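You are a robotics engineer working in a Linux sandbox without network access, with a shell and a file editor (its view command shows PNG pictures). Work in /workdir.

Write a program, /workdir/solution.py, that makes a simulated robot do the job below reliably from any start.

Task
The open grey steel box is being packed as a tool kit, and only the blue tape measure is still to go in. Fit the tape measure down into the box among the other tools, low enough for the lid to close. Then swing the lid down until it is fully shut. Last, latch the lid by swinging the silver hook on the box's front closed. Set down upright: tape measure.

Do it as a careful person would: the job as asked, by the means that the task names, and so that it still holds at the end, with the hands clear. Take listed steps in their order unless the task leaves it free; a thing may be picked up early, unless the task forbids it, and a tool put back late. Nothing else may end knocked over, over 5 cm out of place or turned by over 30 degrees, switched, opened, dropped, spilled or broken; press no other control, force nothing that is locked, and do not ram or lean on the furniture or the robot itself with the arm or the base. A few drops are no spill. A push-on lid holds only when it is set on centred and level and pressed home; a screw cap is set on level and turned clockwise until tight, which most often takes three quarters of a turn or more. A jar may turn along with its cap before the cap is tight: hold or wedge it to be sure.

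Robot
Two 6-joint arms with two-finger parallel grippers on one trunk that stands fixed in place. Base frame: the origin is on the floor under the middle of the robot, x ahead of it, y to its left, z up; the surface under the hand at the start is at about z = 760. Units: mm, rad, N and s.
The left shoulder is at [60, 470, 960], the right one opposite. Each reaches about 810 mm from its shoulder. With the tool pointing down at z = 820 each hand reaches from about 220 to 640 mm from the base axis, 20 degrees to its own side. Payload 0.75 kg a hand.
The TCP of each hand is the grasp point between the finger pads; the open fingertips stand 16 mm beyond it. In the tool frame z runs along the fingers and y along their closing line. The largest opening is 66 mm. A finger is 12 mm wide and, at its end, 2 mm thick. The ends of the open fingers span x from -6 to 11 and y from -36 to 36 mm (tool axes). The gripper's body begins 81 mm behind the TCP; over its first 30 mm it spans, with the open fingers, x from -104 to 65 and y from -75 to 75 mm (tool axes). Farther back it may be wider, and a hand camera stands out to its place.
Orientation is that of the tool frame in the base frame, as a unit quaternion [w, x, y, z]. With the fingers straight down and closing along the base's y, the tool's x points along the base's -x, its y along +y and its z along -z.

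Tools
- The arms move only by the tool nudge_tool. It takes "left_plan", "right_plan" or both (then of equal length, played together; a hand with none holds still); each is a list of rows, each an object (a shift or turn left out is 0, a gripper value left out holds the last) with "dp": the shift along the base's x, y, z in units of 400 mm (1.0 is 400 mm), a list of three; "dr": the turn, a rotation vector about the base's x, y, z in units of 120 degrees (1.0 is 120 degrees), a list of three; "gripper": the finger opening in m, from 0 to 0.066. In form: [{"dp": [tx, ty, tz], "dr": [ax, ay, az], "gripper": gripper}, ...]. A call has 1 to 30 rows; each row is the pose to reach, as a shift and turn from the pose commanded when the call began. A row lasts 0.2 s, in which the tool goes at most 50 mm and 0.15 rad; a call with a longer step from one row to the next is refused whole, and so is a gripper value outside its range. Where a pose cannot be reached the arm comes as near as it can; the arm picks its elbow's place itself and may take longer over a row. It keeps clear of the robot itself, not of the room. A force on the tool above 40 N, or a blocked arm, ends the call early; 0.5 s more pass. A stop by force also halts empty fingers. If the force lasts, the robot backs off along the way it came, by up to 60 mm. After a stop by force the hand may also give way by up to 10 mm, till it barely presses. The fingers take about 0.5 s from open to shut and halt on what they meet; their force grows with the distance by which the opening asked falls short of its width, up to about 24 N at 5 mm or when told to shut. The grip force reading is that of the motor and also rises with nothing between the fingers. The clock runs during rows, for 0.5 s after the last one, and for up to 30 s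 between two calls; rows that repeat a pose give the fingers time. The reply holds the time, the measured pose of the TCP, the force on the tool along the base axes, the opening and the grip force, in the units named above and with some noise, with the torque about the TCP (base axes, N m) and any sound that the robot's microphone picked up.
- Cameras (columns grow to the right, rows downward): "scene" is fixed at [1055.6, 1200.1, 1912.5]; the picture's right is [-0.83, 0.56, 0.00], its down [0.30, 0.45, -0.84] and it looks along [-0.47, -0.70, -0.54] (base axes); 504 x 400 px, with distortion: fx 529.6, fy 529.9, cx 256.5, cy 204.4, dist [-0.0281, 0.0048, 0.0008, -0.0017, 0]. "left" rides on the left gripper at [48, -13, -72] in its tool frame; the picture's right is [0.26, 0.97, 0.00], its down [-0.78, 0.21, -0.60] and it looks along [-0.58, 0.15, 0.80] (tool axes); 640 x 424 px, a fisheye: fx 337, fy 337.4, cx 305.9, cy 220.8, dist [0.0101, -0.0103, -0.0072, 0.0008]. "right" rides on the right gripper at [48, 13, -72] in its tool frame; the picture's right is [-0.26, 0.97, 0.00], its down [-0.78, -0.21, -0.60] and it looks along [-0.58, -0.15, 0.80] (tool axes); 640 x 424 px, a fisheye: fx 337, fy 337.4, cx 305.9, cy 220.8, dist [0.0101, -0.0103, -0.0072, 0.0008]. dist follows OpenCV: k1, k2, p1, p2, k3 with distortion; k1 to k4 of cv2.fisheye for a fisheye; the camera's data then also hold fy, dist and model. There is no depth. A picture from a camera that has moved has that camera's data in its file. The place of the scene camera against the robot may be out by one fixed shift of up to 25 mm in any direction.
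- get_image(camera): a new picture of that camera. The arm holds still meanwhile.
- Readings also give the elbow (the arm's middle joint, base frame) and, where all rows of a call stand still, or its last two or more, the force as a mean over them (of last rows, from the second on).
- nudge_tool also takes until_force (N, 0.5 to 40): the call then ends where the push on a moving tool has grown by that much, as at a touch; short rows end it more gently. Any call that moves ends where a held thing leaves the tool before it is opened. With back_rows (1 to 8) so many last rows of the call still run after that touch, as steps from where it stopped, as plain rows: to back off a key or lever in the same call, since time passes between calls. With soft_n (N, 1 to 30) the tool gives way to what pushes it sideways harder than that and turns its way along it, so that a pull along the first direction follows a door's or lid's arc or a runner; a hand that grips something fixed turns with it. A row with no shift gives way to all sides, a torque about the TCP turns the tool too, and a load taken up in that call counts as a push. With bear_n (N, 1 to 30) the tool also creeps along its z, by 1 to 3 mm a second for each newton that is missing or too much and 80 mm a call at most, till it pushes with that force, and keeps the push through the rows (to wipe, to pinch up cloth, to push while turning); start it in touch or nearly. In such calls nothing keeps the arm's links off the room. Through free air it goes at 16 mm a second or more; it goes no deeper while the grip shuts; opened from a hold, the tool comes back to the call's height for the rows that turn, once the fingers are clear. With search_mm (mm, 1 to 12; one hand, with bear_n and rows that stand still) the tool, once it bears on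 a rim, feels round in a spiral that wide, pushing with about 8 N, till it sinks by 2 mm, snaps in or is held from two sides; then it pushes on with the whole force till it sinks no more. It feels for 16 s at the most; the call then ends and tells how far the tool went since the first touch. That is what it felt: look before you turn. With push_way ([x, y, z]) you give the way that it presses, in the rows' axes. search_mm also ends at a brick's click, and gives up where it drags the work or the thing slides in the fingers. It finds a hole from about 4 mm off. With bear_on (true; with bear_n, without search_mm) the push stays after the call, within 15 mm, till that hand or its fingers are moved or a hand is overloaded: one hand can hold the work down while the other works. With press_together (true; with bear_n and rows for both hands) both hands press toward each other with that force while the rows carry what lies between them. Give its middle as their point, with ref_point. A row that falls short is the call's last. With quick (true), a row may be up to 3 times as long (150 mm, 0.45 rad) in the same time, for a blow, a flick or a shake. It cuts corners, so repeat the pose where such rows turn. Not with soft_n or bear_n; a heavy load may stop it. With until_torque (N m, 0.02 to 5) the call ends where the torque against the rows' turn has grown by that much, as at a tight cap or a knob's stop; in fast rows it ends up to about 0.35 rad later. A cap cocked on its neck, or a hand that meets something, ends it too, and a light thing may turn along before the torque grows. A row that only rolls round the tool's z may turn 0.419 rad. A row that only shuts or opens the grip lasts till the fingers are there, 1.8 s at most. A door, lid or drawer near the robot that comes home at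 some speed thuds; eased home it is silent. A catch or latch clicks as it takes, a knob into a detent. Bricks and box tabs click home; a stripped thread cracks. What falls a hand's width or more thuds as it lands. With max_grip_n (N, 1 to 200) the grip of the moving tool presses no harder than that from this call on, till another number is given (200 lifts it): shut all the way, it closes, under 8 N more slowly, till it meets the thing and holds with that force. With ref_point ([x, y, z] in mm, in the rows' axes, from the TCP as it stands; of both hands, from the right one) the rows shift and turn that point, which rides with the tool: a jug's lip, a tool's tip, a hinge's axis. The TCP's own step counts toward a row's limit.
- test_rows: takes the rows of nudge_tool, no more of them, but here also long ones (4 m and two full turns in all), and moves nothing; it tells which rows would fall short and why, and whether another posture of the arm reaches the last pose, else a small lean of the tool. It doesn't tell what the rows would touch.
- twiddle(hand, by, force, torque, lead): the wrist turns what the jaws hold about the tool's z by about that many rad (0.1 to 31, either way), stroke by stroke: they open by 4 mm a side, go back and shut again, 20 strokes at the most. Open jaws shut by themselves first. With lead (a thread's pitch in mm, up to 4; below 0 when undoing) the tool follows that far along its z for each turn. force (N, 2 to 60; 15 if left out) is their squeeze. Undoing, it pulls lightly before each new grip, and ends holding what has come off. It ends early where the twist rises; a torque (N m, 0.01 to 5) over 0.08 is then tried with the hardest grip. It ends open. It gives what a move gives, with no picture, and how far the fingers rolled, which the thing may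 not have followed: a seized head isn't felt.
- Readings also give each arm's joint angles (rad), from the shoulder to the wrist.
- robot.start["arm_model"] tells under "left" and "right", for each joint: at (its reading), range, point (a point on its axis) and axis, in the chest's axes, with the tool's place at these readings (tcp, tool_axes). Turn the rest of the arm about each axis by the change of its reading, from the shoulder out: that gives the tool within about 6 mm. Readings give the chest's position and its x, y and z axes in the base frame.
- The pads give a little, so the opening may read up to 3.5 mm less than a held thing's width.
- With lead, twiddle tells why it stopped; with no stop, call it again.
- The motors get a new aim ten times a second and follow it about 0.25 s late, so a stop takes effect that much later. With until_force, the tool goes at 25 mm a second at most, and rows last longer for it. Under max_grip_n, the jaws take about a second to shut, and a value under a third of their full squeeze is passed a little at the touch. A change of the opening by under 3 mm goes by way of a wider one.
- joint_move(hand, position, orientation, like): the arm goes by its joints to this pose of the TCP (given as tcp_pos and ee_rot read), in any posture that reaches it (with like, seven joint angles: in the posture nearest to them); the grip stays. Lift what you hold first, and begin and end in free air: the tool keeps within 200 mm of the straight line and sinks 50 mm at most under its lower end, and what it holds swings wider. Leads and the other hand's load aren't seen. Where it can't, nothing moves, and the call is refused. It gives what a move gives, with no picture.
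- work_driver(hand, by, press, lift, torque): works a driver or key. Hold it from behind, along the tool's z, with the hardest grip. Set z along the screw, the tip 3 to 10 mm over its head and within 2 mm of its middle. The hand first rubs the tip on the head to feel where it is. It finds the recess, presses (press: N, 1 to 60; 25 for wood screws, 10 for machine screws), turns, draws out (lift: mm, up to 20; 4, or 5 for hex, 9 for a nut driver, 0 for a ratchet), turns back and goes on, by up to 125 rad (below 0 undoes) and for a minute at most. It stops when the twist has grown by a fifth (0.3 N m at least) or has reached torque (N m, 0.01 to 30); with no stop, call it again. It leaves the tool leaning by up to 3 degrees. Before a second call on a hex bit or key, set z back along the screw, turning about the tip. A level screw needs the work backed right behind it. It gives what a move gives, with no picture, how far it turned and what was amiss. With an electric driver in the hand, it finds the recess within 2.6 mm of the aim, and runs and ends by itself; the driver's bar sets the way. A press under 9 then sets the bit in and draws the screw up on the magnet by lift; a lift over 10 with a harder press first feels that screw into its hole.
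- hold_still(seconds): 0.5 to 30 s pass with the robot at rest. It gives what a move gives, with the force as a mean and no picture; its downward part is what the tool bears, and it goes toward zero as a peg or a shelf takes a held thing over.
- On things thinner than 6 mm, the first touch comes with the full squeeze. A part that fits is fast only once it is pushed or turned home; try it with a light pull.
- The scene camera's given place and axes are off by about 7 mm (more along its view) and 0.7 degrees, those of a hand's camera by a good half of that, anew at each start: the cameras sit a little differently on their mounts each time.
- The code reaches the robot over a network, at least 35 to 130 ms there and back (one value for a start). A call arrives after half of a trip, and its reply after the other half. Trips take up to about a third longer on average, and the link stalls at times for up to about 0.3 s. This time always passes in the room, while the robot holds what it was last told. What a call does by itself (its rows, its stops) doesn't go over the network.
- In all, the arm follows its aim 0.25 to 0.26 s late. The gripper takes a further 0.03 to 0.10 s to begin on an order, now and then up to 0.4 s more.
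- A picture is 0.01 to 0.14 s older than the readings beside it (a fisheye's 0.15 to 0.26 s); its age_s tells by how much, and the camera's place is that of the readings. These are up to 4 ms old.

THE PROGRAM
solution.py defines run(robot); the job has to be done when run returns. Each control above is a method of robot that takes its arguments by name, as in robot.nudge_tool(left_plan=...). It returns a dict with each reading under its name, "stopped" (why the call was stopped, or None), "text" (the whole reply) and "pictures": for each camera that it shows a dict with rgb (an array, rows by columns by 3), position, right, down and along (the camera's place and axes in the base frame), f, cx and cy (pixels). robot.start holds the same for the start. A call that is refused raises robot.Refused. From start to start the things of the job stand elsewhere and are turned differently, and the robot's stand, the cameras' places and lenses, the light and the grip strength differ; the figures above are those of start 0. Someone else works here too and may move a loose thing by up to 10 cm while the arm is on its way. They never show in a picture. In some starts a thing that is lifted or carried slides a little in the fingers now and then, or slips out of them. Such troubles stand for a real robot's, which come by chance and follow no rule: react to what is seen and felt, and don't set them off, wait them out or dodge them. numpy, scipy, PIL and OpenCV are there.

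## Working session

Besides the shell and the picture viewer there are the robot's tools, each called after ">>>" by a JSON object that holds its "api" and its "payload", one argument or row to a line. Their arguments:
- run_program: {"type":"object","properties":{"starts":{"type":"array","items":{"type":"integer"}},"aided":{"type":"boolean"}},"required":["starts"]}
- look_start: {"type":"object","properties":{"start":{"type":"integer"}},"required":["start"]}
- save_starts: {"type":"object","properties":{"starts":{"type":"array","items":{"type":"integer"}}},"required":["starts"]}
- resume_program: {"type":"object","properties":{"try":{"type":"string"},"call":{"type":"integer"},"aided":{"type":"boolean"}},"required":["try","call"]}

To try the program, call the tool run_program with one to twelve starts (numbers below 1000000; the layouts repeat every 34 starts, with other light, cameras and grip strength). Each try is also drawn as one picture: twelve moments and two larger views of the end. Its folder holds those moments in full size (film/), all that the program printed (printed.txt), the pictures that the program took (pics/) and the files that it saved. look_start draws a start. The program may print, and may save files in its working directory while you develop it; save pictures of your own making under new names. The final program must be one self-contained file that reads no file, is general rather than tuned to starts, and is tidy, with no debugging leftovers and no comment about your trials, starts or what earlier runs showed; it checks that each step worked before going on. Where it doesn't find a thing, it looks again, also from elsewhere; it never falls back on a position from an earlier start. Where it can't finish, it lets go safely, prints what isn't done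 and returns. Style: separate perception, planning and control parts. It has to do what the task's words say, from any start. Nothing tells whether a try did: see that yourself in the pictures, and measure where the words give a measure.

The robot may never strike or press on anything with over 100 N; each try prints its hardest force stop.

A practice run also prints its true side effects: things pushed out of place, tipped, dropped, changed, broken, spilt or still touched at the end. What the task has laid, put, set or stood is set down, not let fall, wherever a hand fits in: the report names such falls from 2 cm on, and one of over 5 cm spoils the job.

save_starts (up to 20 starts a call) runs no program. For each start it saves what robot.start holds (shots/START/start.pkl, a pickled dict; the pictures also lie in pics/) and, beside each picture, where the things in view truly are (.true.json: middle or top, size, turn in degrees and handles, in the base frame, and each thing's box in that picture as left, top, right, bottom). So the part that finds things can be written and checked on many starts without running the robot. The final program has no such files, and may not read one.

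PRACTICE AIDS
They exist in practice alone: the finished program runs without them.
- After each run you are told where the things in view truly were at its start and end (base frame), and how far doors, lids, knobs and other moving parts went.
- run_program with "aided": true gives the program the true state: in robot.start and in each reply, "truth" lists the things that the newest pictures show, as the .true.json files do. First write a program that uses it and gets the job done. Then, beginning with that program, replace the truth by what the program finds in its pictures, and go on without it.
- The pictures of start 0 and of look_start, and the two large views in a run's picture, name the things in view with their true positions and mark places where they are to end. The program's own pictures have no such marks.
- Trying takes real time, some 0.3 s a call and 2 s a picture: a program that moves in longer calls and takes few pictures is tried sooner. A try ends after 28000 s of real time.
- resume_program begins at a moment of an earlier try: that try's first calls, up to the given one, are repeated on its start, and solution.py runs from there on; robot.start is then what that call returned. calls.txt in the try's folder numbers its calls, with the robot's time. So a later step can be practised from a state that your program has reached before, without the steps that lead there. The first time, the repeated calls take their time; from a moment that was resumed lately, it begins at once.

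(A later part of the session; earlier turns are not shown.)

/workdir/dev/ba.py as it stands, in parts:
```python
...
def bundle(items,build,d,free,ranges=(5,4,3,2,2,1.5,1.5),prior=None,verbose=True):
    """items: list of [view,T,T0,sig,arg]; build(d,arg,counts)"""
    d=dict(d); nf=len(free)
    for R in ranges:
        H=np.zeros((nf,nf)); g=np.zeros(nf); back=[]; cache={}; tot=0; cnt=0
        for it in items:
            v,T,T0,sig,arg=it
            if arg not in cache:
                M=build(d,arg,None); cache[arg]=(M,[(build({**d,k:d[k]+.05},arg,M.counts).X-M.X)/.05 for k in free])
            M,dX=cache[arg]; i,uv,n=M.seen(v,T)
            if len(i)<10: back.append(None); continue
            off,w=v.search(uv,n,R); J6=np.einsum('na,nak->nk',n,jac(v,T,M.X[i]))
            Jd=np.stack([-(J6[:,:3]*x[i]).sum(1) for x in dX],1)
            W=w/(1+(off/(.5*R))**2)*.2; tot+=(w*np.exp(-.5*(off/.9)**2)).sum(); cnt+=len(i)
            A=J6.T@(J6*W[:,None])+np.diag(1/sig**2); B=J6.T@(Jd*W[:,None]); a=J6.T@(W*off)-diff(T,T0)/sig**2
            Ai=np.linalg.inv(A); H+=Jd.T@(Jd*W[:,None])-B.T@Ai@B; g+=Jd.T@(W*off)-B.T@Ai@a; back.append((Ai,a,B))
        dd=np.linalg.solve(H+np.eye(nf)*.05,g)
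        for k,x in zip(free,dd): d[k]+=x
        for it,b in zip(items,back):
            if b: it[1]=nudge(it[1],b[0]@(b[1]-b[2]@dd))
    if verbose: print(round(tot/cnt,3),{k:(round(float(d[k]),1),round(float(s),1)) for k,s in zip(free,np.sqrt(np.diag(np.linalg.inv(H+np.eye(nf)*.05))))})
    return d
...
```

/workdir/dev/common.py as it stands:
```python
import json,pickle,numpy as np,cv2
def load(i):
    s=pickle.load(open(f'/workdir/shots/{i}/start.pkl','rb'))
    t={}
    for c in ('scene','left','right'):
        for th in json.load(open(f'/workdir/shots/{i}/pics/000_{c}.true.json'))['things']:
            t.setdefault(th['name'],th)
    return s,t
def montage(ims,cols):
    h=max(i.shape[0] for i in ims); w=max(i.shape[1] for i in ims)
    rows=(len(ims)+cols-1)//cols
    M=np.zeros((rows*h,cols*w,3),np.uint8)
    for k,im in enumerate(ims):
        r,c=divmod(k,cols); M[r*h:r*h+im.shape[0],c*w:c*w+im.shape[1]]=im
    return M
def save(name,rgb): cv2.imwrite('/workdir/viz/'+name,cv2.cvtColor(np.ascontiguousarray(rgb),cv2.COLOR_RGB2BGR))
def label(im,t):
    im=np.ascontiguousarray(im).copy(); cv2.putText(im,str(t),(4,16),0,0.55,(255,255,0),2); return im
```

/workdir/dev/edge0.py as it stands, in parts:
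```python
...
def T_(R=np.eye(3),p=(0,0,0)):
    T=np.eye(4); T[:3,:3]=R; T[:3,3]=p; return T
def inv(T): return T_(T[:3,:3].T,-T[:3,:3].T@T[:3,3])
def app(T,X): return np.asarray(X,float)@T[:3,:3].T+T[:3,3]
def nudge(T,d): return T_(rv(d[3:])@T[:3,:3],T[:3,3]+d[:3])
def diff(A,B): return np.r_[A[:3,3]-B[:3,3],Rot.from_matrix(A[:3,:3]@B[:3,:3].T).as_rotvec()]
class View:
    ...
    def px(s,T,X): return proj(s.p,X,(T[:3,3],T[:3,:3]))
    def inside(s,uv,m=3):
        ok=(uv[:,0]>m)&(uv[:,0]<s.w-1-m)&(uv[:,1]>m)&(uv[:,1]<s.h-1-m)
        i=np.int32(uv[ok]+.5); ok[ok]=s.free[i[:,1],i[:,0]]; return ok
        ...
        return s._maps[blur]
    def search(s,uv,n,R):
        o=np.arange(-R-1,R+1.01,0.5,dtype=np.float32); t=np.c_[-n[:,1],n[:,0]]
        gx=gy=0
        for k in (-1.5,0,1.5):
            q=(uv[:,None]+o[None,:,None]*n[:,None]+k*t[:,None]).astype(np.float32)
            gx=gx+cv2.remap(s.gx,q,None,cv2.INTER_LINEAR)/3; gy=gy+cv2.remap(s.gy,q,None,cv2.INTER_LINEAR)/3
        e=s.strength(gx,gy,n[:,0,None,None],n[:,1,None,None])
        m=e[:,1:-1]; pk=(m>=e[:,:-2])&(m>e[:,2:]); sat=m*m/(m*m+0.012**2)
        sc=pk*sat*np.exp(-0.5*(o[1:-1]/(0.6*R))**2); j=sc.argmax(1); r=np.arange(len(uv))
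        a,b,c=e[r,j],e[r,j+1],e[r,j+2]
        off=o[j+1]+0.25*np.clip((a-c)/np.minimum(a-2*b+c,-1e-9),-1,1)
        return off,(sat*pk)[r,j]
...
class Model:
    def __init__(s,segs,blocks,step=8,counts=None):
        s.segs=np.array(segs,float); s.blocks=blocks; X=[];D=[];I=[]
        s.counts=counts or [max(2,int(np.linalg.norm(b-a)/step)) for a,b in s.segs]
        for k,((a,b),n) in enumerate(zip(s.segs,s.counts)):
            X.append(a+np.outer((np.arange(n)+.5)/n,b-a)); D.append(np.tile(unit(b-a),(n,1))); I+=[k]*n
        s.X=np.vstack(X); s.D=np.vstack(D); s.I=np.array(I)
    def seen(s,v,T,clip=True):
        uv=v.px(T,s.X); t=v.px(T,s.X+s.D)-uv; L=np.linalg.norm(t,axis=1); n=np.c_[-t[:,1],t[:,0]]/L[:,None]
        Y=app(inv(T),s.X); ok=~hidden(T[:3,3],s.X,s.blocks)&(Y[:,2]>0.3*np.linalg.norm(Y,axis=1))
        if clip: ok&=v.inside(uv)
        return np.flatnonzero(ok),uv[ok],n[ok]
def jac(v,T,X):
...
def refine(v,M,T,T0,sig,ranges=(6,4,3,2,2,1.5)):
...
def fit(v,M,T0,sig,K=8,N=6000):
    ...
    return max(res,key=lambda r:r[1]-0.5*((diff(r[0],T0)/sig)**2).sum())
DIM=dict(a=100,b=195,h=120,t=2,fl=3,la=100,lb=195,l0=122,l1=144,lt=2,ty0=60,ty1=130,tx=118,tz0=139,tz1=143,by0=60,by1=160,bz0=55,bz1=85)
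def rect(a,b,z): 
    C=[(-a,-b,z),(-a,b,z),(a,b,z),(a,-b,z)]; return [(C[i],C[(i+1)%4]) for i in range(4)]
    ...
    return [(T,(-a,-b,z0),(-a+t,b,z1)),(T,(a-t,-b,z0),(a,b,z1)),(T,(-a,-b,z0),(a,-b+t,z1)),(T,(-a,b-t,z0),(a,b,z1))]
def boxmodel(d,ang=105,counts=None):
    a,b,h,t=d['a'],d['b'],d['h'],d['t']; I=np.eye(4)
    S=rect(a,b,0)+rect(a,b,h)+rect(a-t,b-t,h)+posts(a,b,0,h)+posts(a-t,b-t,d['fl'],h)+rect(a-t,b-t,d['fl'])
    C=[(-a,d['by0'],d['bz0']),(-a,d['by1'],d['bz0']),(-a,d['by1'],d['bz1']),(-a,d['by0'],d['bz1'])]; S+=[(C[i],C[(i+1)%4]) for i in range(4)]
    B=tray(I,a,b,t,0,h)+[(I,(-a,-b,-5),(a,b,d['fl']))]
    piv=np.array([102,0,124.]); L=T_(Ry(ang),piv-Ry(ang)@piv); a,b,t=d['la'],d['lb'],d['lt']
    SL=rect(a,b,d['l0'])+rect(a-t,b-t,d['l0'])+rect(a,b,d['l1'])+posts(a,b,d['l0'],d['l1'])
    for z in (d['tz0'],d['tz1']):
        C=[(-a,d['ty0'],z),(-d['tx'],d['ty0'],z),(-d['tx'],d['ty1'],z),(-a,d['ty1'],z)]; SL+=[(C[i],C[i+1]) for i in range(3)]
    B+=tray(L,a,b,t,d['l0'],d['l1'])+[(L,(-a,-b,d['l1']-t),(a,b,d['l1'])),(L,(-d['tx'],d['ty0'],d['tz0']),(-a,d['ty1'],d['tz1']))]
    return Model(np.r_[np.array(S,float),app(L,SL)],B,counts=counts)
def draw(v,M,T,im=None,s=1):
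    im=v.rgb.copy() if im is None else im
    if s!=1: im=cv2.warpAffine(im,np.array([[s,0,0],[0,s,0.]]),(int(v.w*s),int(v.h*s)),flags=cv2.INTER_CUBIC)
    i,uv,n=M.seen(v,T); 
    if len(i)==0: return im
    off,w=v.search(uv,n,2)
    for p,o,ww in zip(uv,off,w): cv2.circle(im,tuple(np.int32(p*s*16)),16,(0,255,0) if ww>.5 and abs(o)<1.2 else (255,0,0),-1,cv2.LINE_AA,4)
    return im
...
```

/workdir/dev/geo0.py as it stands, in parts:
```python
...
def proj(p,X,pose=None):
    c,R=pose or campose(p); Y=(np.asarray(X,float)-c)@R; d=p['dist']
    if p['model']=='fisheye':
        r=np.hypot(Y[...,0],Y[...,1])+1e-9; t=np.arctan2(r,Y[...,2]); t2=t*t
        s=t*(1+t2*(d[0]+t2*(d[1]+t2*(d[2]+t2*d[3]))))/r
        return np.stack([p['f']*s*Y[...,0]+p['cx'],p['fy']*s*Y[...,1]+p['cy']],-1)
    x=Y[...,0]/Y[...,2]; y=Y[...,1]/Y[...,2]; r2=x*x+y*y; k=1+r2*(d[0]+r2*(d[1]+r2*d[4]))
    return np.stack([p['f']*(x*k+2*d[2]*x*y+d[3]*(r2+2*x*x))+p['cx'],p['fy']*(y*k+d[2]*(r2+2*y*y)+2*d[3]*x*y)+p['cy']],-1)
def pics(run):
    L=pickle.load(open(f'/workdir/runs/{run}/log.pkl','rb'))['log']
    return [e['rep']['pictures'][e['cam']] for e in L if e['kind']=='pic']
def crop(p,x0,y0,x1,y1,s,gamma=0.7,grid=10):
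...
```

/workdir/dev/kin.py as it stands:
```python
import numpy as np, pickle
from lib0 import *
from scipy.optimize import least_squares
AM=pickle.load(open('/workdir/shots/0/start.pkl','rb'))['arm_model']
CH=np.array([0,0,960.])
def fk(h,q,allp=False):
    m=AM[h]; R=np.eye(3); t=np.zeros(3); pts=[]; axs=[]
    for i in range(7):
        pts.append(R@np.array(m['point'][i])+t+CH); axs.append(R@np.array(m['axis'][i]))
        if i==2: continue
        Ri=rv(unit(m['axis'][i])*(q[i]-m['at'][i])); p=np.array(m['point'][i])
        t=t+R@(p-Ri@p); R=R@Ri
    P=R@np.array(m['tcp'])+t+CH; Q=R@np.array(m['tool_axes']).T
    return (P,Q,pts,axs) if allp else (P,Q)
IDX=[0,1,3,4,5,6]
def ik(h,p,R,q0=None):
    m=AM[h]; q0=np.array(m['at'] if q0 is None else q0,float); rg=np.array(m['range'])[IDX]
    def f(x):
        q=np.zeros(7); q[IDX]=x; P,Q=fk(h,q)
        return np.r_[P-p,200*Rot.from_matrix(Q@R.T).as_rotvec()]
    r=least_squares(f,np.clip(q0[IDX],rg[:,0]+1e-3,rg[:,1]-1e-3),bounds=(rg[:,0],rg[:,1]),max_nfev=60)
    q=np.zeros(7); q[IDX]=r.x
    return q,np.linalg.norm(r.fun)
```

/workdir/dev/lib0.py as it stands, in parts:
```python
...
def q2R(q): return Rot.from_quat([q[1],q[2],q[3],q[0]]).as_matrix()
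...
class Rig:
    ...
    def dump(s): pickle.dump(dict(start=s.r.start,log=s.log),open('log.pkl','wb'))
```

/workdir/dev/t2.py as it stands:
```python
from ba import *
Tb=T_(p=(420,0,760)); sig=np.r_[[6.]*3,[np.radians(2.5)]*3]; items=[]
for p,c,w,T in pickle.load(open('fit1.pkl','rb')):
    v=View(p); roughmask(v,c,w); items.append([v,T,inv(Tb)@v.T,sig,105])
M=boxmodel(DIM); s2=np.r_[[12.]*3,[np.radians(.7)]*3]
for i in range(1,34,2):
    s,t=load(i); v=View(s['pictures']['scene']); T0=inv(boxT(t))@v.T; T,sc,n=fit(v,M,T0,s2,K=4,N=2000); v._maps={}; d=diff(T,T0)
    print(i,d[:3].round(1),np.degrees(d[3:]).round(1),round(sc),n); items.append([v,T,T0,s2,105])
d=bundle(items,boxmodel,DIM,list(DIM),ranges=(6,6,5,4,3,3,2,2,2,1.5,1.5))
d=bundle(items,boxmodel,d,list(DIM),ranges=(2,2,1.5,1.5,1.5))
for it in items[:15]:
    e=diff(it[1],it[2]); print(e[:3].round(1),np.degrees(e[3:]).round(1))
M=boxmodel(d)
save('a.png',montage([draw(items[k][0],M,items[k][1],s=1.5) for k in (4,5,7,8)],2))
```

```bash
cd /workdir/dev; python3 - <<'E'
s=open('edge0.py').read()
s=s.replace("def search(s,uv,n,R):","def search(s,uv,n,R,pol=None):")
s=s.replace("""        m=e[:,1:-1]; pk=""","""        if pol is not None: e=e*((gx*n[:,0,None,None]+gy*n[:,1,None,None]).sum(-1)*pol[:,None]>=0)
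        m=e[:,1:-1]; pk=""")
s=s.replace("""        s.segs=np.array(segs,float); s.blocks""","""        segs=[list(g)+[(0,0,0)]*(4-len(g)) for g in segs]; A=np.array(segs,float)
        s.segs=A[:,:2]; s.blocks""")
s=s.replace("s.I=np.array(I)","s.I=np.array(I); s.bright=A[s.I,2]; s.face=A[s.I,3]")
s=s.replace("""        if clip: ok&=v.inside(uv)
""","""        ok&=((T[:3,3]-s.X)*s.face).sum(1)>=0
        if clip: ok&=v.inside(uv)
        s.pol=np.sign(((v.px(T,s.X+s.bright)-uv)*n).sum(1))[ok]
""")
s=s.replace("off,w=v.search(uv,n,R);","off,w=v.search(uv,n,R,M.pol);").replace("v.search(uv,n,2)","v.search(uv,n,2,M.pol)")
s=s.replace("def boxmodel(","""def rim(a,b,t,z):
    S=[]
    for (p,q),(p2,q2),o in zip(rect(a,b,z),rect(a-t,b-t,z),np.array([(-1,0,0),(0,1,0),(1,0,0),(0,-1,0)])):
        S+=[(p,q,-o,o),(p2,q2,o,o),(p,q,0*o,-o)]
    return S
def moved(T,S): return [[app(T,g[0]),app(T,g[1])]+[T[:3,:3]@np.array(x,float) for x in g[2:]] for g in S]
def boxmodel(""")
s=s.replace("rect(a,b,h)+rect(a-t,b-t,h)","rim(a,b,t,h)").replace("rect(a,b,d['l0'])+rect(a-t,b-t,d['l0'])","rim(a,b,t,d['l0'])").replace("np.r_[np.array(S,float),app(L,SL)]","S+moved(L,SL)")
s=s.replace("DIM=dict(a=100,b=195,h=120,t=2,fl=3,la=100,lb=195,l0=122,l1=144,lt=2,ty0=60,ty1=130,tx=118,tz0=139,tz1=143,by0=60,by1=160,bz0=55,bz1=85)","DIM=dict(a=100,b=195,h=122,t=2,fl=3,la=100,lb=195,l0=126,l1=150,lt=2,ty0=61,ty1=131,tx=117,tz0=140,tz1=144,by0=55,by1=167,bz0=47,bz1=82)")
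open('edge0.py','w').write(s)
s=open('ba.py').read().replace("v.search(uv,n,R);","v.search(uv,n,R,M.pol);"); open('ba.py','w').write(s)
s=open('t2.py').read().replace("print(i,d[:3].round(1),np.degrees(d[3:]).round(1),round(sc),n); ","")
s=s.replace("d=bundle(items,boxmodel,d,list(DIM),ranges=(2,2,1.5,1.5,1.5))","bundle(items[:15],boxmodel,d,[k for k in DIM if k!='b'],ranges=(2,2,1.5,1.5,1.5));d=bundle(items[:15],boxmodel,DIM,[k for k in DIM if k!='b'],ranges=(2,2,1.5,1.5,1.5))")
open('t2.py','w').write(s)
E
python3 t2.py
```

```text
0.683 {'a': (99.8, 0.2), 'b': (194.5, 0.4), 'h': (121.1, 0.3), 't': (3.2, 0.1), 'fl': (4.3, 0.5), 'la': (100.2, 0.2), 'lb': (194.4, 0.4), 'l0': (125.6, 0.3), 'l1': (148.0, 0.4), 'lt': (3.0, 0.3), 'ty0': (61.0, 1.0), 'ty1': (130.0, 0.8), 'tx': (117.4, 0.5), 'tz0': (139.0, 0.7), 'tz1': (142.2, 0.8), 'by0': (54.7, 0.9), 'by1': (166.1, 0.9), 'bz0': (46.7, 0.9), 'bz1': (81.1, 0.8)}
0.76 {'a': (99.7, 0.2), 'h': (121.9, 0.4), 't': (2.9, 0.1), 'fl': (4.5, 0.5), 'la': (99.1, 0.4), 'lb': (194.9, 0.4), 'l0': (123.5, 0.6), 'l1': (146.3, 1.1), 'lt': (3.2, 0.4), 'ty0': (64.1, 1.6), 'ty1': (131.2, 1.0), 'tx': (116.2, 0.7), 'tz0': (136.3, 2.1), 'tz1': (139.4, 2.5), 'by0': (55.5, 1.0), 'by1': (166.0, 0.9), 'bz0': (47.1, 1.2), 'bz1': (81.2, 1.1)}
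0.754 {'a': (100.0, 0.2), 'h': (121.8, 0.4), 't': (2.9, 0.1), 'fl': (4.1, 0.5), 'la': (99.2, 0.4), 'lb': (195.3, 0.4), 'l0': (123.7, 0.6), 'l1': (146.8, 1.1), 'lt': (2.8, 0.4), 'ty0': (63.0, 2.0), 'ty1': (132.2, 1.1), 'tx': (116.8, 0.8), 'tz0': (138.4, 2.2), 'tz1': (142.6, 4.3), 'by0': (55.5, 1.0), 'by1': (166.3, 0.9), 'bz0': (47.0, 1.2), 'bz1': (81.2, 1.1)}
[-4.  -3.1 -3.9] [ 2.9 -2.3  1.4]
[-5.4 -6.6  0.9] [ 3.5 -2.6  0.4]
[-4.9 -3.2  9.1] [-1.  -2.   1.5]
[-4.4 -2.1  3. ] [ 1.1 -2.4  0.6]
[ 0.   0.  -0.8] [ 1.3 -2.  -0.7]
[-8.1 -2.3 -1.3] [ 3.  -0.2 -0.4]
[-8.6  1.2  3.7] [ 3.4 -2.6  0.6]
[-7.1  0.1 -0.1] [ 2.3 -3.5  0.8]
[-2.5 -4.6 -4.1] [ 2.2 -2.8  0.6]
[-2.9 -3.8 -3.3] [ 2.1 -2.9  0.6]
[-2.4 -6.1 -3.7] [ 2.7 -2.3  1.6]
[-5.1  0.8  0. ] [ 1.9 -3.5  0.7]
[-6.8  3.3 10.3] [-0.9 -2.   1.8]
[-0.8 -1.4 -1.1] [ 2.7 -1.8  0.8]
[ 3.7 -8.7  7.6] [-0.8 -2.2  0.5]
```

```bash
cd /workdir; python3 -c "
import sys; sys.path.insert(0,'dev')
from geo0 import *
A=pics('004_start0'); B=pics('005_start0')
ims=[crop(B[2],0,110,640,424,1.5,gamma=0.45,grid=20),crop(B[12],0,110,640,424,1.5,gamma=0.45,grid=20),crop(B[2],160,120,280,190,8,gamma=.45),crop(B[2],380,170,500,240,8,gamma=.45)]
save('a.png',np.vstack([np.hstack(ims[:2]),np.hstack(ims[2:])]))
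"
```

```text
(no output)
```

View /workdir/viz/a.png

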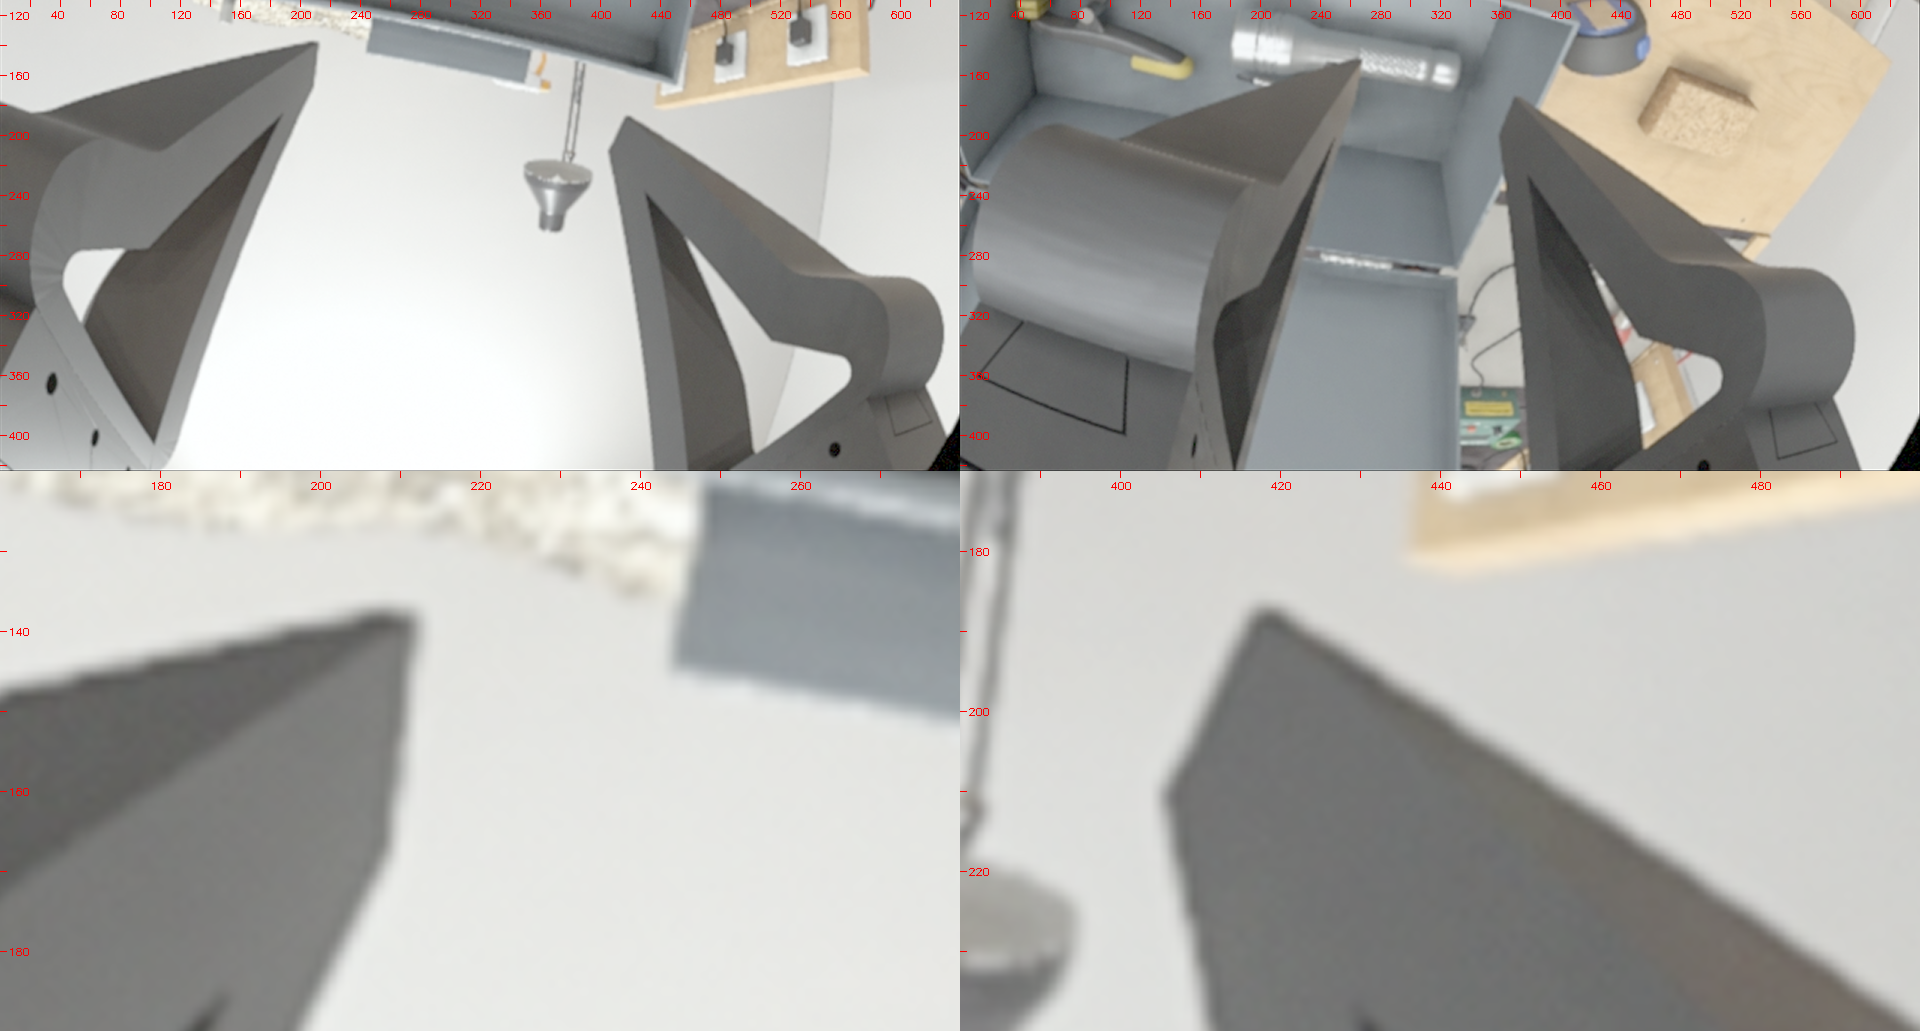

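```bash
cd /workdir/dev; cat >> edge0.py <<'E'
def mount(cam):
    sg=1 if cam=='left' else -1; a=np.radians(15); b=np.radians(36.4)
    R=np.column_stack([[.2575*sg,.9663,0],[-.7776,.2072*sg,-.5936],[-.5736,.1529*sg,.8047]]); U,_,V=np.linalg.svd(R)
    return T_(U@V,(48,-13*sg,-72))
def rays(p,uv):
    uv=np.atleast_2d(np.asarray(uv,float)); K=np.array([[p['f'],0,p['cx']],[0,p['fy'],p['cy']],[0,0,1]])
    if p['model']=='fisheye': x=cv2.fisheye.undistortPoints(uv[None],K,np.array(p['dist']))[0]
    else: x=cv2.undistortPoints(uv[:,None],K,np.array(p['dist']))[:,0]
    d=np.c_[x,np.ones(len(x))]; return d/np.linalg.norm(d,axis=1)[:,None]
E
cat > t3.py <<'E'
from ba import *
np.set_printoptions(suppress=True,precision=4)
for h in('left','right'):
    Ts=[]
    for i in range(34):
        s,t=load(i); Ts.append(inv(T_(q2R(s[h+'_ee_rot']),s[h+'_tcp_pos']))@View(s['pictures'][h]).T)
    print(np.mean(Ts,0)[:3],np.std(Ts,0)[:3,3])
B=pics('005_start0'); p=B[2]; T0=mount('left')
pts={'tipA':[(212,138),(417.5,187),(267.5,150),(369,175)],'tipB':[(208.5,167),(405.5,210),None,(360,200)],'tipO':[(206,137.3),(420,187),None,None],'val':[(107,210),(528,290),(214,233),(469,285)],'valO':[(27,185),(570,293),(108,201),(527,288)],'apex':[(187,187),(431,238),(250,203),(379,227)],'h2':[(99,275),(515,336),(200,300),(453,333)]}
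def f(x):
    T=nudge(T0,np.r_[x[:3],0,0,0]); r=[x[:3]*.02,[(x[3+2]-16)*1,(x[3+1]-0)*3,(x[3]+x[6])*.5]]
    for k,(n,o) in enumerate(pts.items()):
        X=x[3+3*k:6+3*k]
        for u,(s,w) in zip(o,[(-1,66),(1,66),(-1,31.8),(1,31.8)]):
            if u: r.append(proj(p,[X[0],s*(X[1]+w/2),X[2]],(T[:3,3],T[:3,:3]))-u)
    return np.concatenate(r)
r=least_squares(f,np.r_[np.zeros(3),np.tile([5,0,-10.],len(pts))]); print(r.x[:3],np.abs(r.fun).max())
for k,n in enumerate(pts): print(n,r.x[3+3*k:6+3*k].round(1))
T=nudge(T0,np.r_[r.x[:3],0,0,0])
for u,s in [((160,268),-1),((120,400),-1),((428,340),1),((436,423),1),((418,280),1),((592,330),1),((580,300),1),((578,378),1),((567,358),1),((500,415),1),((458,420),1),((105,408),-1),((42,295),-1),((22,290),-1),((40,220),-1)]:
    d=T[:3,:3]@rays(p,u)[0]; print(u,(T[:3,3]+d*(s*33-T[1,3])/d[1]).round(1))
E
python3 t3.py
```

```text
[[  0.2559  -0.7758  -0.5768  48.2225]
 [  0.9667   0.2053   0.1528 -12.8289]
 [ -0.0001  -0.5967   0.8025 -72.5802]] [0.6237 0.517  0.3209]
[[ -0.2561  -0.7757  -0.5768  48.3085]
 [  0.9667  -0.2056  -0.1526  12.8305]
 [ -0.0002  -0.5967   0.8025 -72.192 ]] [0.3793 0.2654 0.2565]
[ 0.7196 -3.2362 -4.8208] 2.748070389112854
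tipA [ 5.2  0.5 16. ]
tipB [-5.2  1.  17.1]
tipO [ 3.4  3.6 20.1]
val [ 16.8   5.6 -40. ]
valO [ 16.4  23.7 -38. ]
apex [-0.8  2.1 -3.6]
h2 [  8.3   5.8 -45.2]
(160, 268) [ -2.5 -33.  -31.6]
(120, 400) [ -7.7 -33.  -58.6]
(428, 340) [-13.   33.  -30.8]
(436, 423) [-17.7  33.  -52.4]
(418, 280) [ -9.7  33.  -12. ]
(592, 330) [ 27.1  33.  -58.3]
(580, 300) [ 27.8  33.  -52.8]
(578, 378) [ 21.2  33.  -62.9]
(567, 358) [ 20.8  33.  -58.8]
(500, 415) [  2.8  33.  -59.6]
(458, 420) [ -9.6  33.  -55.1]
(105, 408) [ -1.3 -33.  -62.7]
(42, 295) [ 25.7 -33.  -63. ]
(22, 290) [ 28.4 -33.  -64.9]
(40, 220) [ 31.7 -33.  -60.3]
```

```bash
cd /workdir/dev; python3 - <<'E'
s=open('edge0.py').read()
i=s.index("def mount(cam)"); j=s.index("def rays(")
s=s[:i]+'''def mount(cam):
    sg=1 if cam=='left' else -1
    R=np.array([[.256*sg,-.7757,-.5768],[.9667,.2055*sg,.1527*sg],[0,-.5967,.8025]]); U,_,V=np.linalg.svd(R)
    return T_(U@V,(48.25,-12.85*sg,-72.4))
'''+s[j:]
open('edge0.py','w').write(s)
E
cat > t4.py <<'E'
from ba import *
V=dict(A=(5.2,.3,16),B=(-5.2,.3,16),O=(5.2,1.8,16),VO=(16.4,23.7,-38),V=(16.8,5.6,-40),K=(-18,6.3,-48),AP=(-.8,2.1,-3.6),H2=(8.3,5.8,-45.2),H3=(-12,6,-45))
FD={k+c:float(x) for k,v in V.items() for c,x in zip('xyz',v)}
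def fmodel(d,w,counts=None):
    S=[]
    for s in(-1,1):
        P={k:np.array([d[k+'x'],s*(d[k+'y']+w/2),d[k+'z']]) for k in V}
        S+=[(P['A'],P['B']),(P['O'],P['VO']),(P['B'],P['K']),(P['AP'],P['H2']),(P['AP'],P['H3']),(P['A'],P['V'])]
    return Model(S,[],step=1.5,counts=counts)
if __name__=='__main__':
    sig=np.r_[[2.5]*3,[np.radians(.25)]*3]; items=[]; M=fmodel(FD,66)
    for i in range(34):
        s,t=load(i)
        for h in('left','right'):
            v=View(s['pictures'][h]); T,sc,n=fit(v,M,mount(h),sig,K=4,N=2000); v._maps={}; items.append([v,T,mount(h),sig,66.])
    free=['Ax','Az','Bx','Bz','Ay','By','Ox','Oy','VOx','VOy','Kx','Ky','APx','APy','APz','H2x','H2y','H3x','H3y','Vx','Vy']
    free=[k for k in free if k not in('Ay','Az','Bz','By')]
    d=bundle(items,fmodel,FD,free,ranges=(6,5,4,3,3,2,2,1.5,1.5))
    M=fmodel(d,66)
    for it in items: it[1],sc,n=fit(it[0],M,it[2],sig,K=4,N=2000); it[0]._maps={}
    d=bundle(items,fmodel,d,free+['Az','Ay','By','Bz'],ranges=(3,2,2,1.5,1.5,1.5))
    M=fmodel(d,66)
    E=np.array([diff(it[1],it[2]) for it in items]); E[:,3:]*=57.3; np.set_printoptions(suppress=True,precision=2)
    print(E[::2].mean(0),E[1::2].mean(0),E.std(0),np.abs(E).max(0)); print(E[:4])
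    print(np.array([refine(it[0],M,it[1],it[2],sig,(1.5,))[1]/len(M.X) for it in items]))
    pickle.dump(d,open('fd.pkl','wb'))
    save('a.png',montage([draw(items[k][0],M,items[k][1]) for k in (0,1,4,7,52,53)],3))
E
time python3 t4.py
```

```text
0.652 {'Ax': (8.0, 0.3), 'Bx': (-4.5, 0.3), 'Ox': (7.6, 0.3), 'Oy': (2.7, 0.4), 'VOx': (18.7, 0.3), 'VOy': (25.4, 0.5), 'Kx': (-14.4, 0.4), 'Ky': (6.6, 0.2), 'APx': (1.7, 0.3), 'APy': (2.0, 0.1), 'APz': (-1.8, 0.2), 'H2x': (10.3, 0.3), 'H2y': (6.2, 0.2), 'H3x': (-13.6, 0.4), 'H3y': (6.0, 0.1), 'Vx': (18.4, 0.3), 'Vy': (6.5, 0.2)}
0.642 {'Ax': (13.7, 0.6), 'Bx': (3.2, 0.8), 'Ox': (11.0, 0.4), 'Oy': (-7.2, 1.1), 'VOx': (22.0, 0.4), 'VOy': (15.8, 1.1), 'Kx': (-5.0, 1.0), 'Ky': (0.8, 0.6), 'APx': (8.2, 0.7), 'APy': (-2.9, 0.5), 'APz': (-10.6, 1.0), 'H2x': (15.0, 0.5), 'H2y': (0.5, 0.6), 'H3x': (-4.1, 1.0), 'H3y': (0.4, 0.6), 'Vx': (21.9, 0.4), 'Vy': (0.7, 0.6), 'Az': (4.7, 1.3), 'Ay': (-4.4, 0.5), 'By': (-4.4, 0.5), 'Bz': (4.4, 1.3)}
[-0.27  2.16 -0.06 -0.06  0.03 -0.01] [ 0.25 -1.34  0.07 -0.04 -0.03  0.06] [2.38 2.73 3.24 0.13 0.12 0.19] [6.81 7.52 7.42 0.33 0.3  0.47]
[[ 2.46 -1.21 -1.72 -0.26  0.11  0.15]
 [ 0.13 -0.71 -4.9  -0.04 -0.11  0.11]
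 [ 1.45  3.16 -3.31  0.13 -0.04 -0.21]
 [-1.08 -1.64  6.92 -0.04 -0.02 -0.04]]
[0.65 0.63 0.65 0.62 0.64 0.64 0.62 0.6  0.49 0.58 0.56 0.62 0.69 0.63
 0.61 0.62 0.57 0.61 0.63 0.62 0.6  0.64 0.68 0.66 0.66 0.54 0.56 0.58
 0.67 0.7  0.6  0.63 0.61 0.67 0.67 0.58 0.66 0.62 0.65 0.6  0.6  0.67
 0.63 0.58 0.59 0.6  0.66 0.63 0.66 0.65 0.6  0.59 0.62 0.61 0.71 0.67
 0.68 0.63 0.63 0.64 0.69 0.59 0.58 0.68 0.68 0.64 0.64 0.57]
real	1m42.743s
user	2m24.834s
sys	0m5.996s
```

View /workdir/viz/a.png

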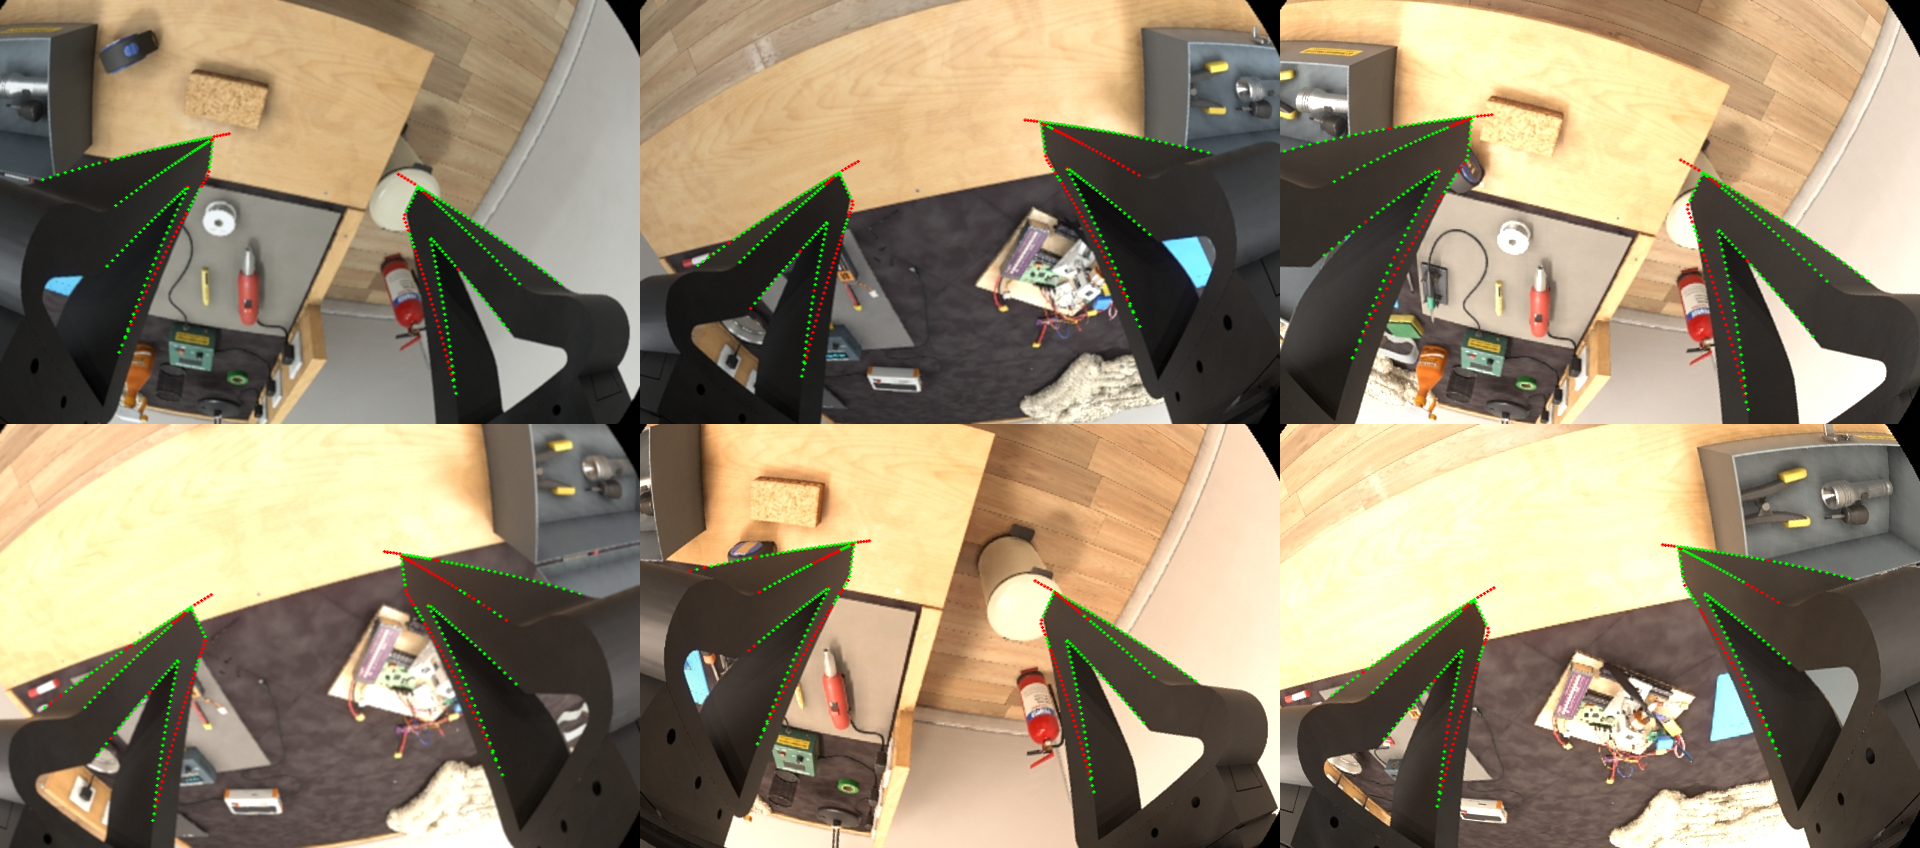

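```bash
cd /workdir/dev; cat > t4.py <<'E'
from ba import *
B=pics('005_start0'); T=nudge(mount('left'),np.r_[.7,-3.2,-4.8,0,0,0])
def onface(u,s):
    d=T[:3,:3]@rays(B[2],u)[0]; o=T[:3,3]
    k=(33.3+1.6-s*o[1]-.1*o[2])/(s*d[1]+.1*d[2]); X=o+k*d; return (X[0],abs(X[1])-33,X[2])
V=dict(A=(5.2,.2,16),B=(-5.2,.2,16),O=(5.2,1.8,16),VO=(16.4,23.7,-38),K=onface((418,280),1),L=onface((430,350),1),AP=(-.8,2.1,-3.6),H2=(8.3,5.8,-45.2),H3=onface((450,350),1))
FD={k+c:float(x) for k,v in V.items() for c,x in zip('xyz',v)}
def fmodel(d,w,counts=None):
    S=[]
    for s in(-1,1):
        P={k:np.array([d[k+'x'],s*(d[k+'y']+w/2),d[k+'z']]) for k in V}
        P['O'][2]=P['A'][2]
        S+=[(P['A'],P['B']),(P['O'],P['VO']),(P['B'],P['K']),(P['K'],P['L']),(P['AP'],P['H2']),(P['AP'],P['H3'])]
    return Model(S,[],step=1.5,counts=counts)
if __name__=='__main__':
    print(V)
    sig=np.r_[[3.]*3,[np.radians(.25)]*3]; items=[]; M=fmodel(FD,66)
    for i in range(34):
        s,t=load(i)
        for h in('left','right'):
            v=View(s['pictures'][h]); T,sc,n=fit(v,M,mount(h),sig,K=4,N=2000); v._maps={}; items.append([v,T,mount(h),sig,66.])
    free=['Ax','Bx','Bz','Ox','Oy','VOx','VOy','Kx','Ky','Lx','Ly','APx','APy','APz','H2x','H2y','H3x','H3y']
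    d=bundle(items,fmodel,FD,free,ranges=(6,5,4,3,3,2,2,1.5,1.5))
    M=fmodel(d,66)
    for it in items: it[1],sc,n=fit(it[0],M,it[2],sig,K=4,N=2000); it[0]._maps={}
    d=bundle(items,fmodel,d,free,ranges=(3,2,2,1.5,1.5,1.5))
    M=fmodel(d,66)
    E=np.array([diff(it[1],it[2]) for it in items]); E[:,3:]*=57.3; np.set_printoptions(suppress=True,precision=2)
    print(E[::2].mean(0),E[1::2].mean(0),E.std(0),np.abs(E).max(0)); print(E[:4])
    print(np.sort([refine(it[0],M,it[1],it[2],sig,(1.5,))[1]/len(M.X) for it in items])[::6])
    pickle.dump(d,open('fd.pkl','wb'))
    for p,w in[(B[2],66),(B[12],31.8),(B[10],0),(B[0],66),(B[4],66)]:
        T,sc,n=fit(View(p),fmodel(d,w),mount('left'),sig); e=diff(T,mount('left')); print(w,e[:3],e[3:]*57.3,sc/n)
    save('a.png',montage([draw(items[k][0],M,items[k][1]) for k in (0,1,52)],3))
E
time python3 t4.py
```

```text
{'A': (5.2, 0.2, 16), 'B': (-5.2, 0.2, 16), 'O': (5.2, 1.8, 16), 'VO': (16.4, 23.7, -38), 'K': (np.float64(-12.987969980468797), np.float64(2.812162382861686), np.float64(-9.121623828616876)), 'L': (np.float64(-19.376855419922407), np.float64(4.922979836274237), np.float64(-30.229798362742464)), 'AP': (-0.8, 2.1, -3.6), 'H2': (8.3, 5.8, -45.2), 'H3': (np.float64(-11.833407493499081), np.float64(5.408262987293313), np.float64(-35.082629872933175))}
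0.81 {'Ax': (29.3, 4.3), 'Bx': (-2.0, 0.4), 'Bz': (16.8, 0.3), 'Ox': (7.8, 0.4), 'Oy': (3.2, 0.4), 'VOx': (18.8, 0.4), 'VOy': (25.9, 0.5), 'Kx': (-11.0, 0.4), 'Ky': (2.6, 0.1), 'Lx': (-18.5, 0.5), 'Ly': (4.6, 0.1), 'APx': (1.6, 0.4), 'APy': (2.1, 0.1), 'APz': (-0.9, 0.3), 'H2x': (10.4, 0.4), 'H2y': (6.3, 0.2), 'H3x': (-10.6, 0.4), 'H3y': (5.3, 0.1)}
0.777 {'Ax': (37.8, 4.3), 'Bx': (-2.0, 0.4), 'Bz': (17.0, 0.3), 'Ox': (7.8, 0.4), 'Oy': (3.3, 0.4), 'VOx': (18.9, 0.4), 'VOy': (26.0, 0.5), 'Kx': (-11.1, 0.4), 'Ky': (2.6, 0.1), 'Lx': (-18.6, 0.5), 'Ly': (4.7, 0.1), 'APx': (1.6, 0.4), 'APy': (2.1, 0.1), 'APz': (-0.7, 0.3), 'H2x': (10.4, 0.4), 'H2y': (6.4, 0.2), 'H3x': (-10.6, 0.4), 'H3y': (5.3, 0.1)}
[-0.31  0.45 -0.28 -0.04  0.02  0.  ] [ 0.3   0.51 -0.2  -0.07 -0.02  0.03] [2.76 2.44 3.8  0.15 0.12 0.19] [7.88 6.69 8.38 0.41 0.29 0.44]
[[ 2.82 -3.5  -2.15 -0.29  0.13  0.15]
 [ 0.12  1.24 -5.96 -0.06 -0.09  0.09]
 [ 1.7   1.62 -4.08  0.18 -0.06 -0.19]
 [-1.23  0.14  7.8  -0.08 -0.04 -0.08]]
[0.67 0.71 0.73 0.74 0.75 0.75 0.76 0.77 0.78 0.78 0.8  0.81]
66 [ 2.91 -3.38 -1.88] [-0.22  0.05  0.18] 0.7816109668504932
31.8 [ 2.65 -3.42 -1.48] [-0.12  0.06  0.05] 0.653061362449901
0 [-0.62 -6.4   0.65] [0.05 0.01 0.02] 0.21479232722640557
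66 [ 2.94 -3.45 -2.24] [-0.19  0.04  0.13] 0.7589799379195665
66 [ 2.96 -3.41 -2.22] [-0.21  0.02  0.14] 0.670882501272437
real	1m37.146s
user	2m19.151s
sys	0m5.430s
```

```bash
cd /workdir/dev; sed -i "s/A=(5.2,.2,16),B=(-5.2,.2,16)/A=(7.7,.2,16),B=(-2.,.2,16.9)/; s/free=\['Ax',/free=[/; s/O=(5.2,1.8,16),VO=(16.4,23.7,-38)/O=(7.8,3.2,16),VO=(18.9,26,-38)/; s/AP=(-.8,2.1,-3.6),H2=(8.3,5.8,-45.2)/AP=(1.6,2.1,-.7),H2=(10.4,6.4,-45.2)/; s/K=onface((418,280),1),L=onface((430,350),1)/K=(-11.1,2.6,-9.1),L=(-18.6,4.7,-30.2)/; s/H3=onface((450,350),1)/H3=(-10.6,5.3,-35.1)/" t4.py; python3 t4.py | tail -n +3
cat > t5.py <<'E'
from kin import *
np.set_printoptions(suppress=True,precision=2,linewidth=200)
for run in('004_start0','005_start0'):
    D=pickle.load(open(f'../runs/{run}/log.pkl','rb')); prev={h:np.array(D['start'][h+'_joint angles']) for h in('left','right')}
    for e in D['log']:
        if e['kind']!='move': continue
        h=e['hand']; q=np.array(e['rep'][h+'_joint angles']); qc,r=ik(h,*e['cmd'],q)
        P,Q=fk(h,q); qr,_=ik(h,np.array(e['rep'][h+'_tcp_pos']),q2R(e['rep'][h+'_ee_rot']),q)
        print(h[0],'q',q[IDX],'dir',np.sign((q-prev[h])[IDX].round(2)).astype(int),'err',np.degrees(qr-qc)[IDX],'fkerr',(P-e['rep'][h+'_tcp_pos']).round(1),round(r,1)); prev[h]=q
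E
python3 t5.py
```

```text
0.883 {'Bx': (-2.0, 0.4), 'Bz': (16.3, 0.2), 'Ox': (7.6, 0.4), 'Oy': (3.0, 0.4), 'VOx': (18.7, 0.4), 'VOy': (25.7, 0.5), 'Kx': (-10.9, 0.4), 'Ky': (2.6, 0.1), 'Lx': (-18.3, 0.5), 'Ly': (4.6, 0.1), 'APx': (1.6, 0.4), 'APy': (2.1, 0.1), 'APz': (-1.4, 0.2), 'H2x': (10.3, 0.4), 'H2y': (6.3, 0.2), 'H3x': (-10.4, 0.4), 'H3y': (5.2, 0.1)}
[-0.34  0.46 -0.93 -0.04  0.02  0.01] [ 0.27  0.51 -0.85 -0.07 -0.03  0.03] [2.76 2.44 3.79 0.15 0.12 0.19] [7.91 6.7  8.21 0.39 0.29 0.44]
[[ 2.81 -3.48 -2.79 -0.29  0.11  0.16]
 [ 0.1   1.26 -6.6  -0.05 -0.1   0.1 ]
 [ 1.66  1.63 -4.75  0.18 -0.05 -0.19]
 [-1.26  0.14  7.15 -0.08 -0.05 -0.07]]
[0.78 0.81 0.83 0.85 0.86 0.87 0.87 0.87 0.88 0.89 0.9  0.92]
66 [ 2.88 -3.37 -2.47] [-0.21  0.04  0.17] 0.8818584860907972
31.8 [ 2.57 -3.41 -1.99] [-0.12  0.06  0.04] 0.7437925588715151
0 [-0.88 -6.32  0.47] [0.05 0.01 0.03] 0.24364923321438445
66 [ 2.9  -3.44 -2.85] [-0.17  0.03  0.12] 0.8572901632671286
66 [ 2.92 -3.39 -2.84] [-0.21  0.02  0.14] 0.7575072104822363
l q [ 0.58 -0.15  1.47  0.21  2.09  0.66] dir [ 1  1 -1  1  1  1] err [-0.2  -0.64  0.51 -0.52 -0.21 -0.3 ] fkerr [ 0.3 -0.  -0.2] 0.0
l q [0.74 0.62 0.62 0.34 2.19 0.91] dir [ 1  1 -1  1  1  1] err [-0.41 -4.02  6.04 -1.71 -0.46 -1.55] fkerr [-0.1 -0.3 -0.2] 7.4
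l q [0.75 0.67 0.86 0.3  1.92 0.81] dir [ 0  1  1 -1 -1 -1] err [-0.45 -7.48 11.75 -1.39 -4.5  -1.78] fkerr [-0.4 -0.1 -0.1] 0.0
r q [ 1.   -0.33  1.77 -0.01  1.7   1.  ] dir [ 1  1  1 -1 -1  1] err [-0.18 -0.58  0.28 -0.38  0.47 -0.11] fkerr [ 0.  -0.1  0.2] 0.0
l q [ 0.53 -0.48  1.88 -0.    1.74  0.53] dir [-1 -1  1 -1 -1 -1] err [-1.77 -2.73  1.17 -0.32  1.48 -1.59] fkerr [-0.2 -0.2  0.1] 0.0
r q [ 1.13  0.48  1.3  -0.01  1.38  1.13] dir [ 1  1 -1  0 -1  1] err [ 0.23 -0.44  1.48 -0.39  0.05  0.31] fkerr [-0.  -0.1  0.2] 0.0
r q [ 1.1   0.56  1.31 -0.01  1.28  1.1 ] dir [-1  1  0  0 -1 -1] err [ 0.56 -0.07 -0.24 -0.43  0.61  0.79] fkerr [-0.1 -0.4 -0.1] 0.0
l q [ 0.79  0.13  1.11 -0.01  1.91  0.79] dir [ 1  1 -1  0  1  1] err [ 0.23 -0.41  0.72 -0.43 -0.06  0.21] fkerr [ 0.2  0.1 -0.1] 0.0
l q [ 0.98  0.26  1.18 -0.43  1.42  0.99] dir [ 1  1  1 -1 -1  1] err [-0.04 -0.04 -0.42  0.32  0.62 -0.16] fkerr [-0.4 -0.3 -0.2] 0.0
l q [ 0.96  0.36  1.09 -0.73  1.22  1.04] dir [-1  1 -1 -1 -1  1] err [ 0.53 -0.38  1.37 -0.33  0.3   0.32] fkerr [0.5 0.6 0.3] 0.0
l q [ 0.33 -0.06  1.84  0.66  0.69 -0.91] dir [-1 -1  1  1 -1 -1] err [ 0.59  1.68  0.05 -0.69 -0.86  0.57] fkerr [-0.   0.3  0.2] 0.0
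l q [ 0.4  -0.04  1.65  0.02  1.54 -1.16] dir [ 1  1 -1 -1  1 -1] err [-0.81 -0.39  0.41  1.11  0.31 -0.2 ] fkerr [0.4 0.4 0.1] 0.0
l q [ 0.85  0.47  1.05  0.01  1.63 -0.72] dir [ 1  1 -1 -1  1  1] err [-0.32 -0.37  1.26  0.6  -0.47 -0.13] fkerr [-0.  -0.2 -0.8] 0.0
l q [ 0.99  0.31  1.23  0.01  1.63 -0.58] dir [ 1 -1  1  0  0  1] err [-0.38  1.62  0.6   0.53 -0.22 -0.19] fkerr [-0.2 -0.5 -0.3] 0.0
r q [ 0.79 -0.04  1.8   0.79  0.87 -1.14] dir [ 1  1  1  1 -1 -1] err [-0.74 -0.49  0.89  0.4   0.74 -0.31] fkerr [ 0.  -0.  -0.3] 0.0
l q [ 1.    0.31  1.23 -0.01  1.64  0.99] dir [ 1 -1  0 -1  1  1] err [ 0.34  1.19  0.55 -0.61  0.05  0.08] fkerr [-0.2 -0.6  0.5] 0.0
l q [ 1.    0.31  1.23 -0.01  1.63  1.  ] dir [0 0 0 0 0 0] err [ 0.34  1.2   0.44 -0.48 -0.04  0.08] fkerr [-0.3 -0.4  0.2] 0.0
l q [ 1.    0.3   1.23 -0.01  1.63  1.  ] dir [0 0 0 0 0 0] err [ 0.31  1.18  0.31 -0.58  0.04  0.05] fkerr [-0.4 -0.1  0.3] 0.0
l q [ 0.99  0.3   1.23  0.01  1.63 -0.57] dir [-1  0  0  1 -1 -1] err [-0.02  1.15  0.51  0.4  -0.34  0.4 ] fkerr [ 0.1 -0.1  0.2] 0.0
```

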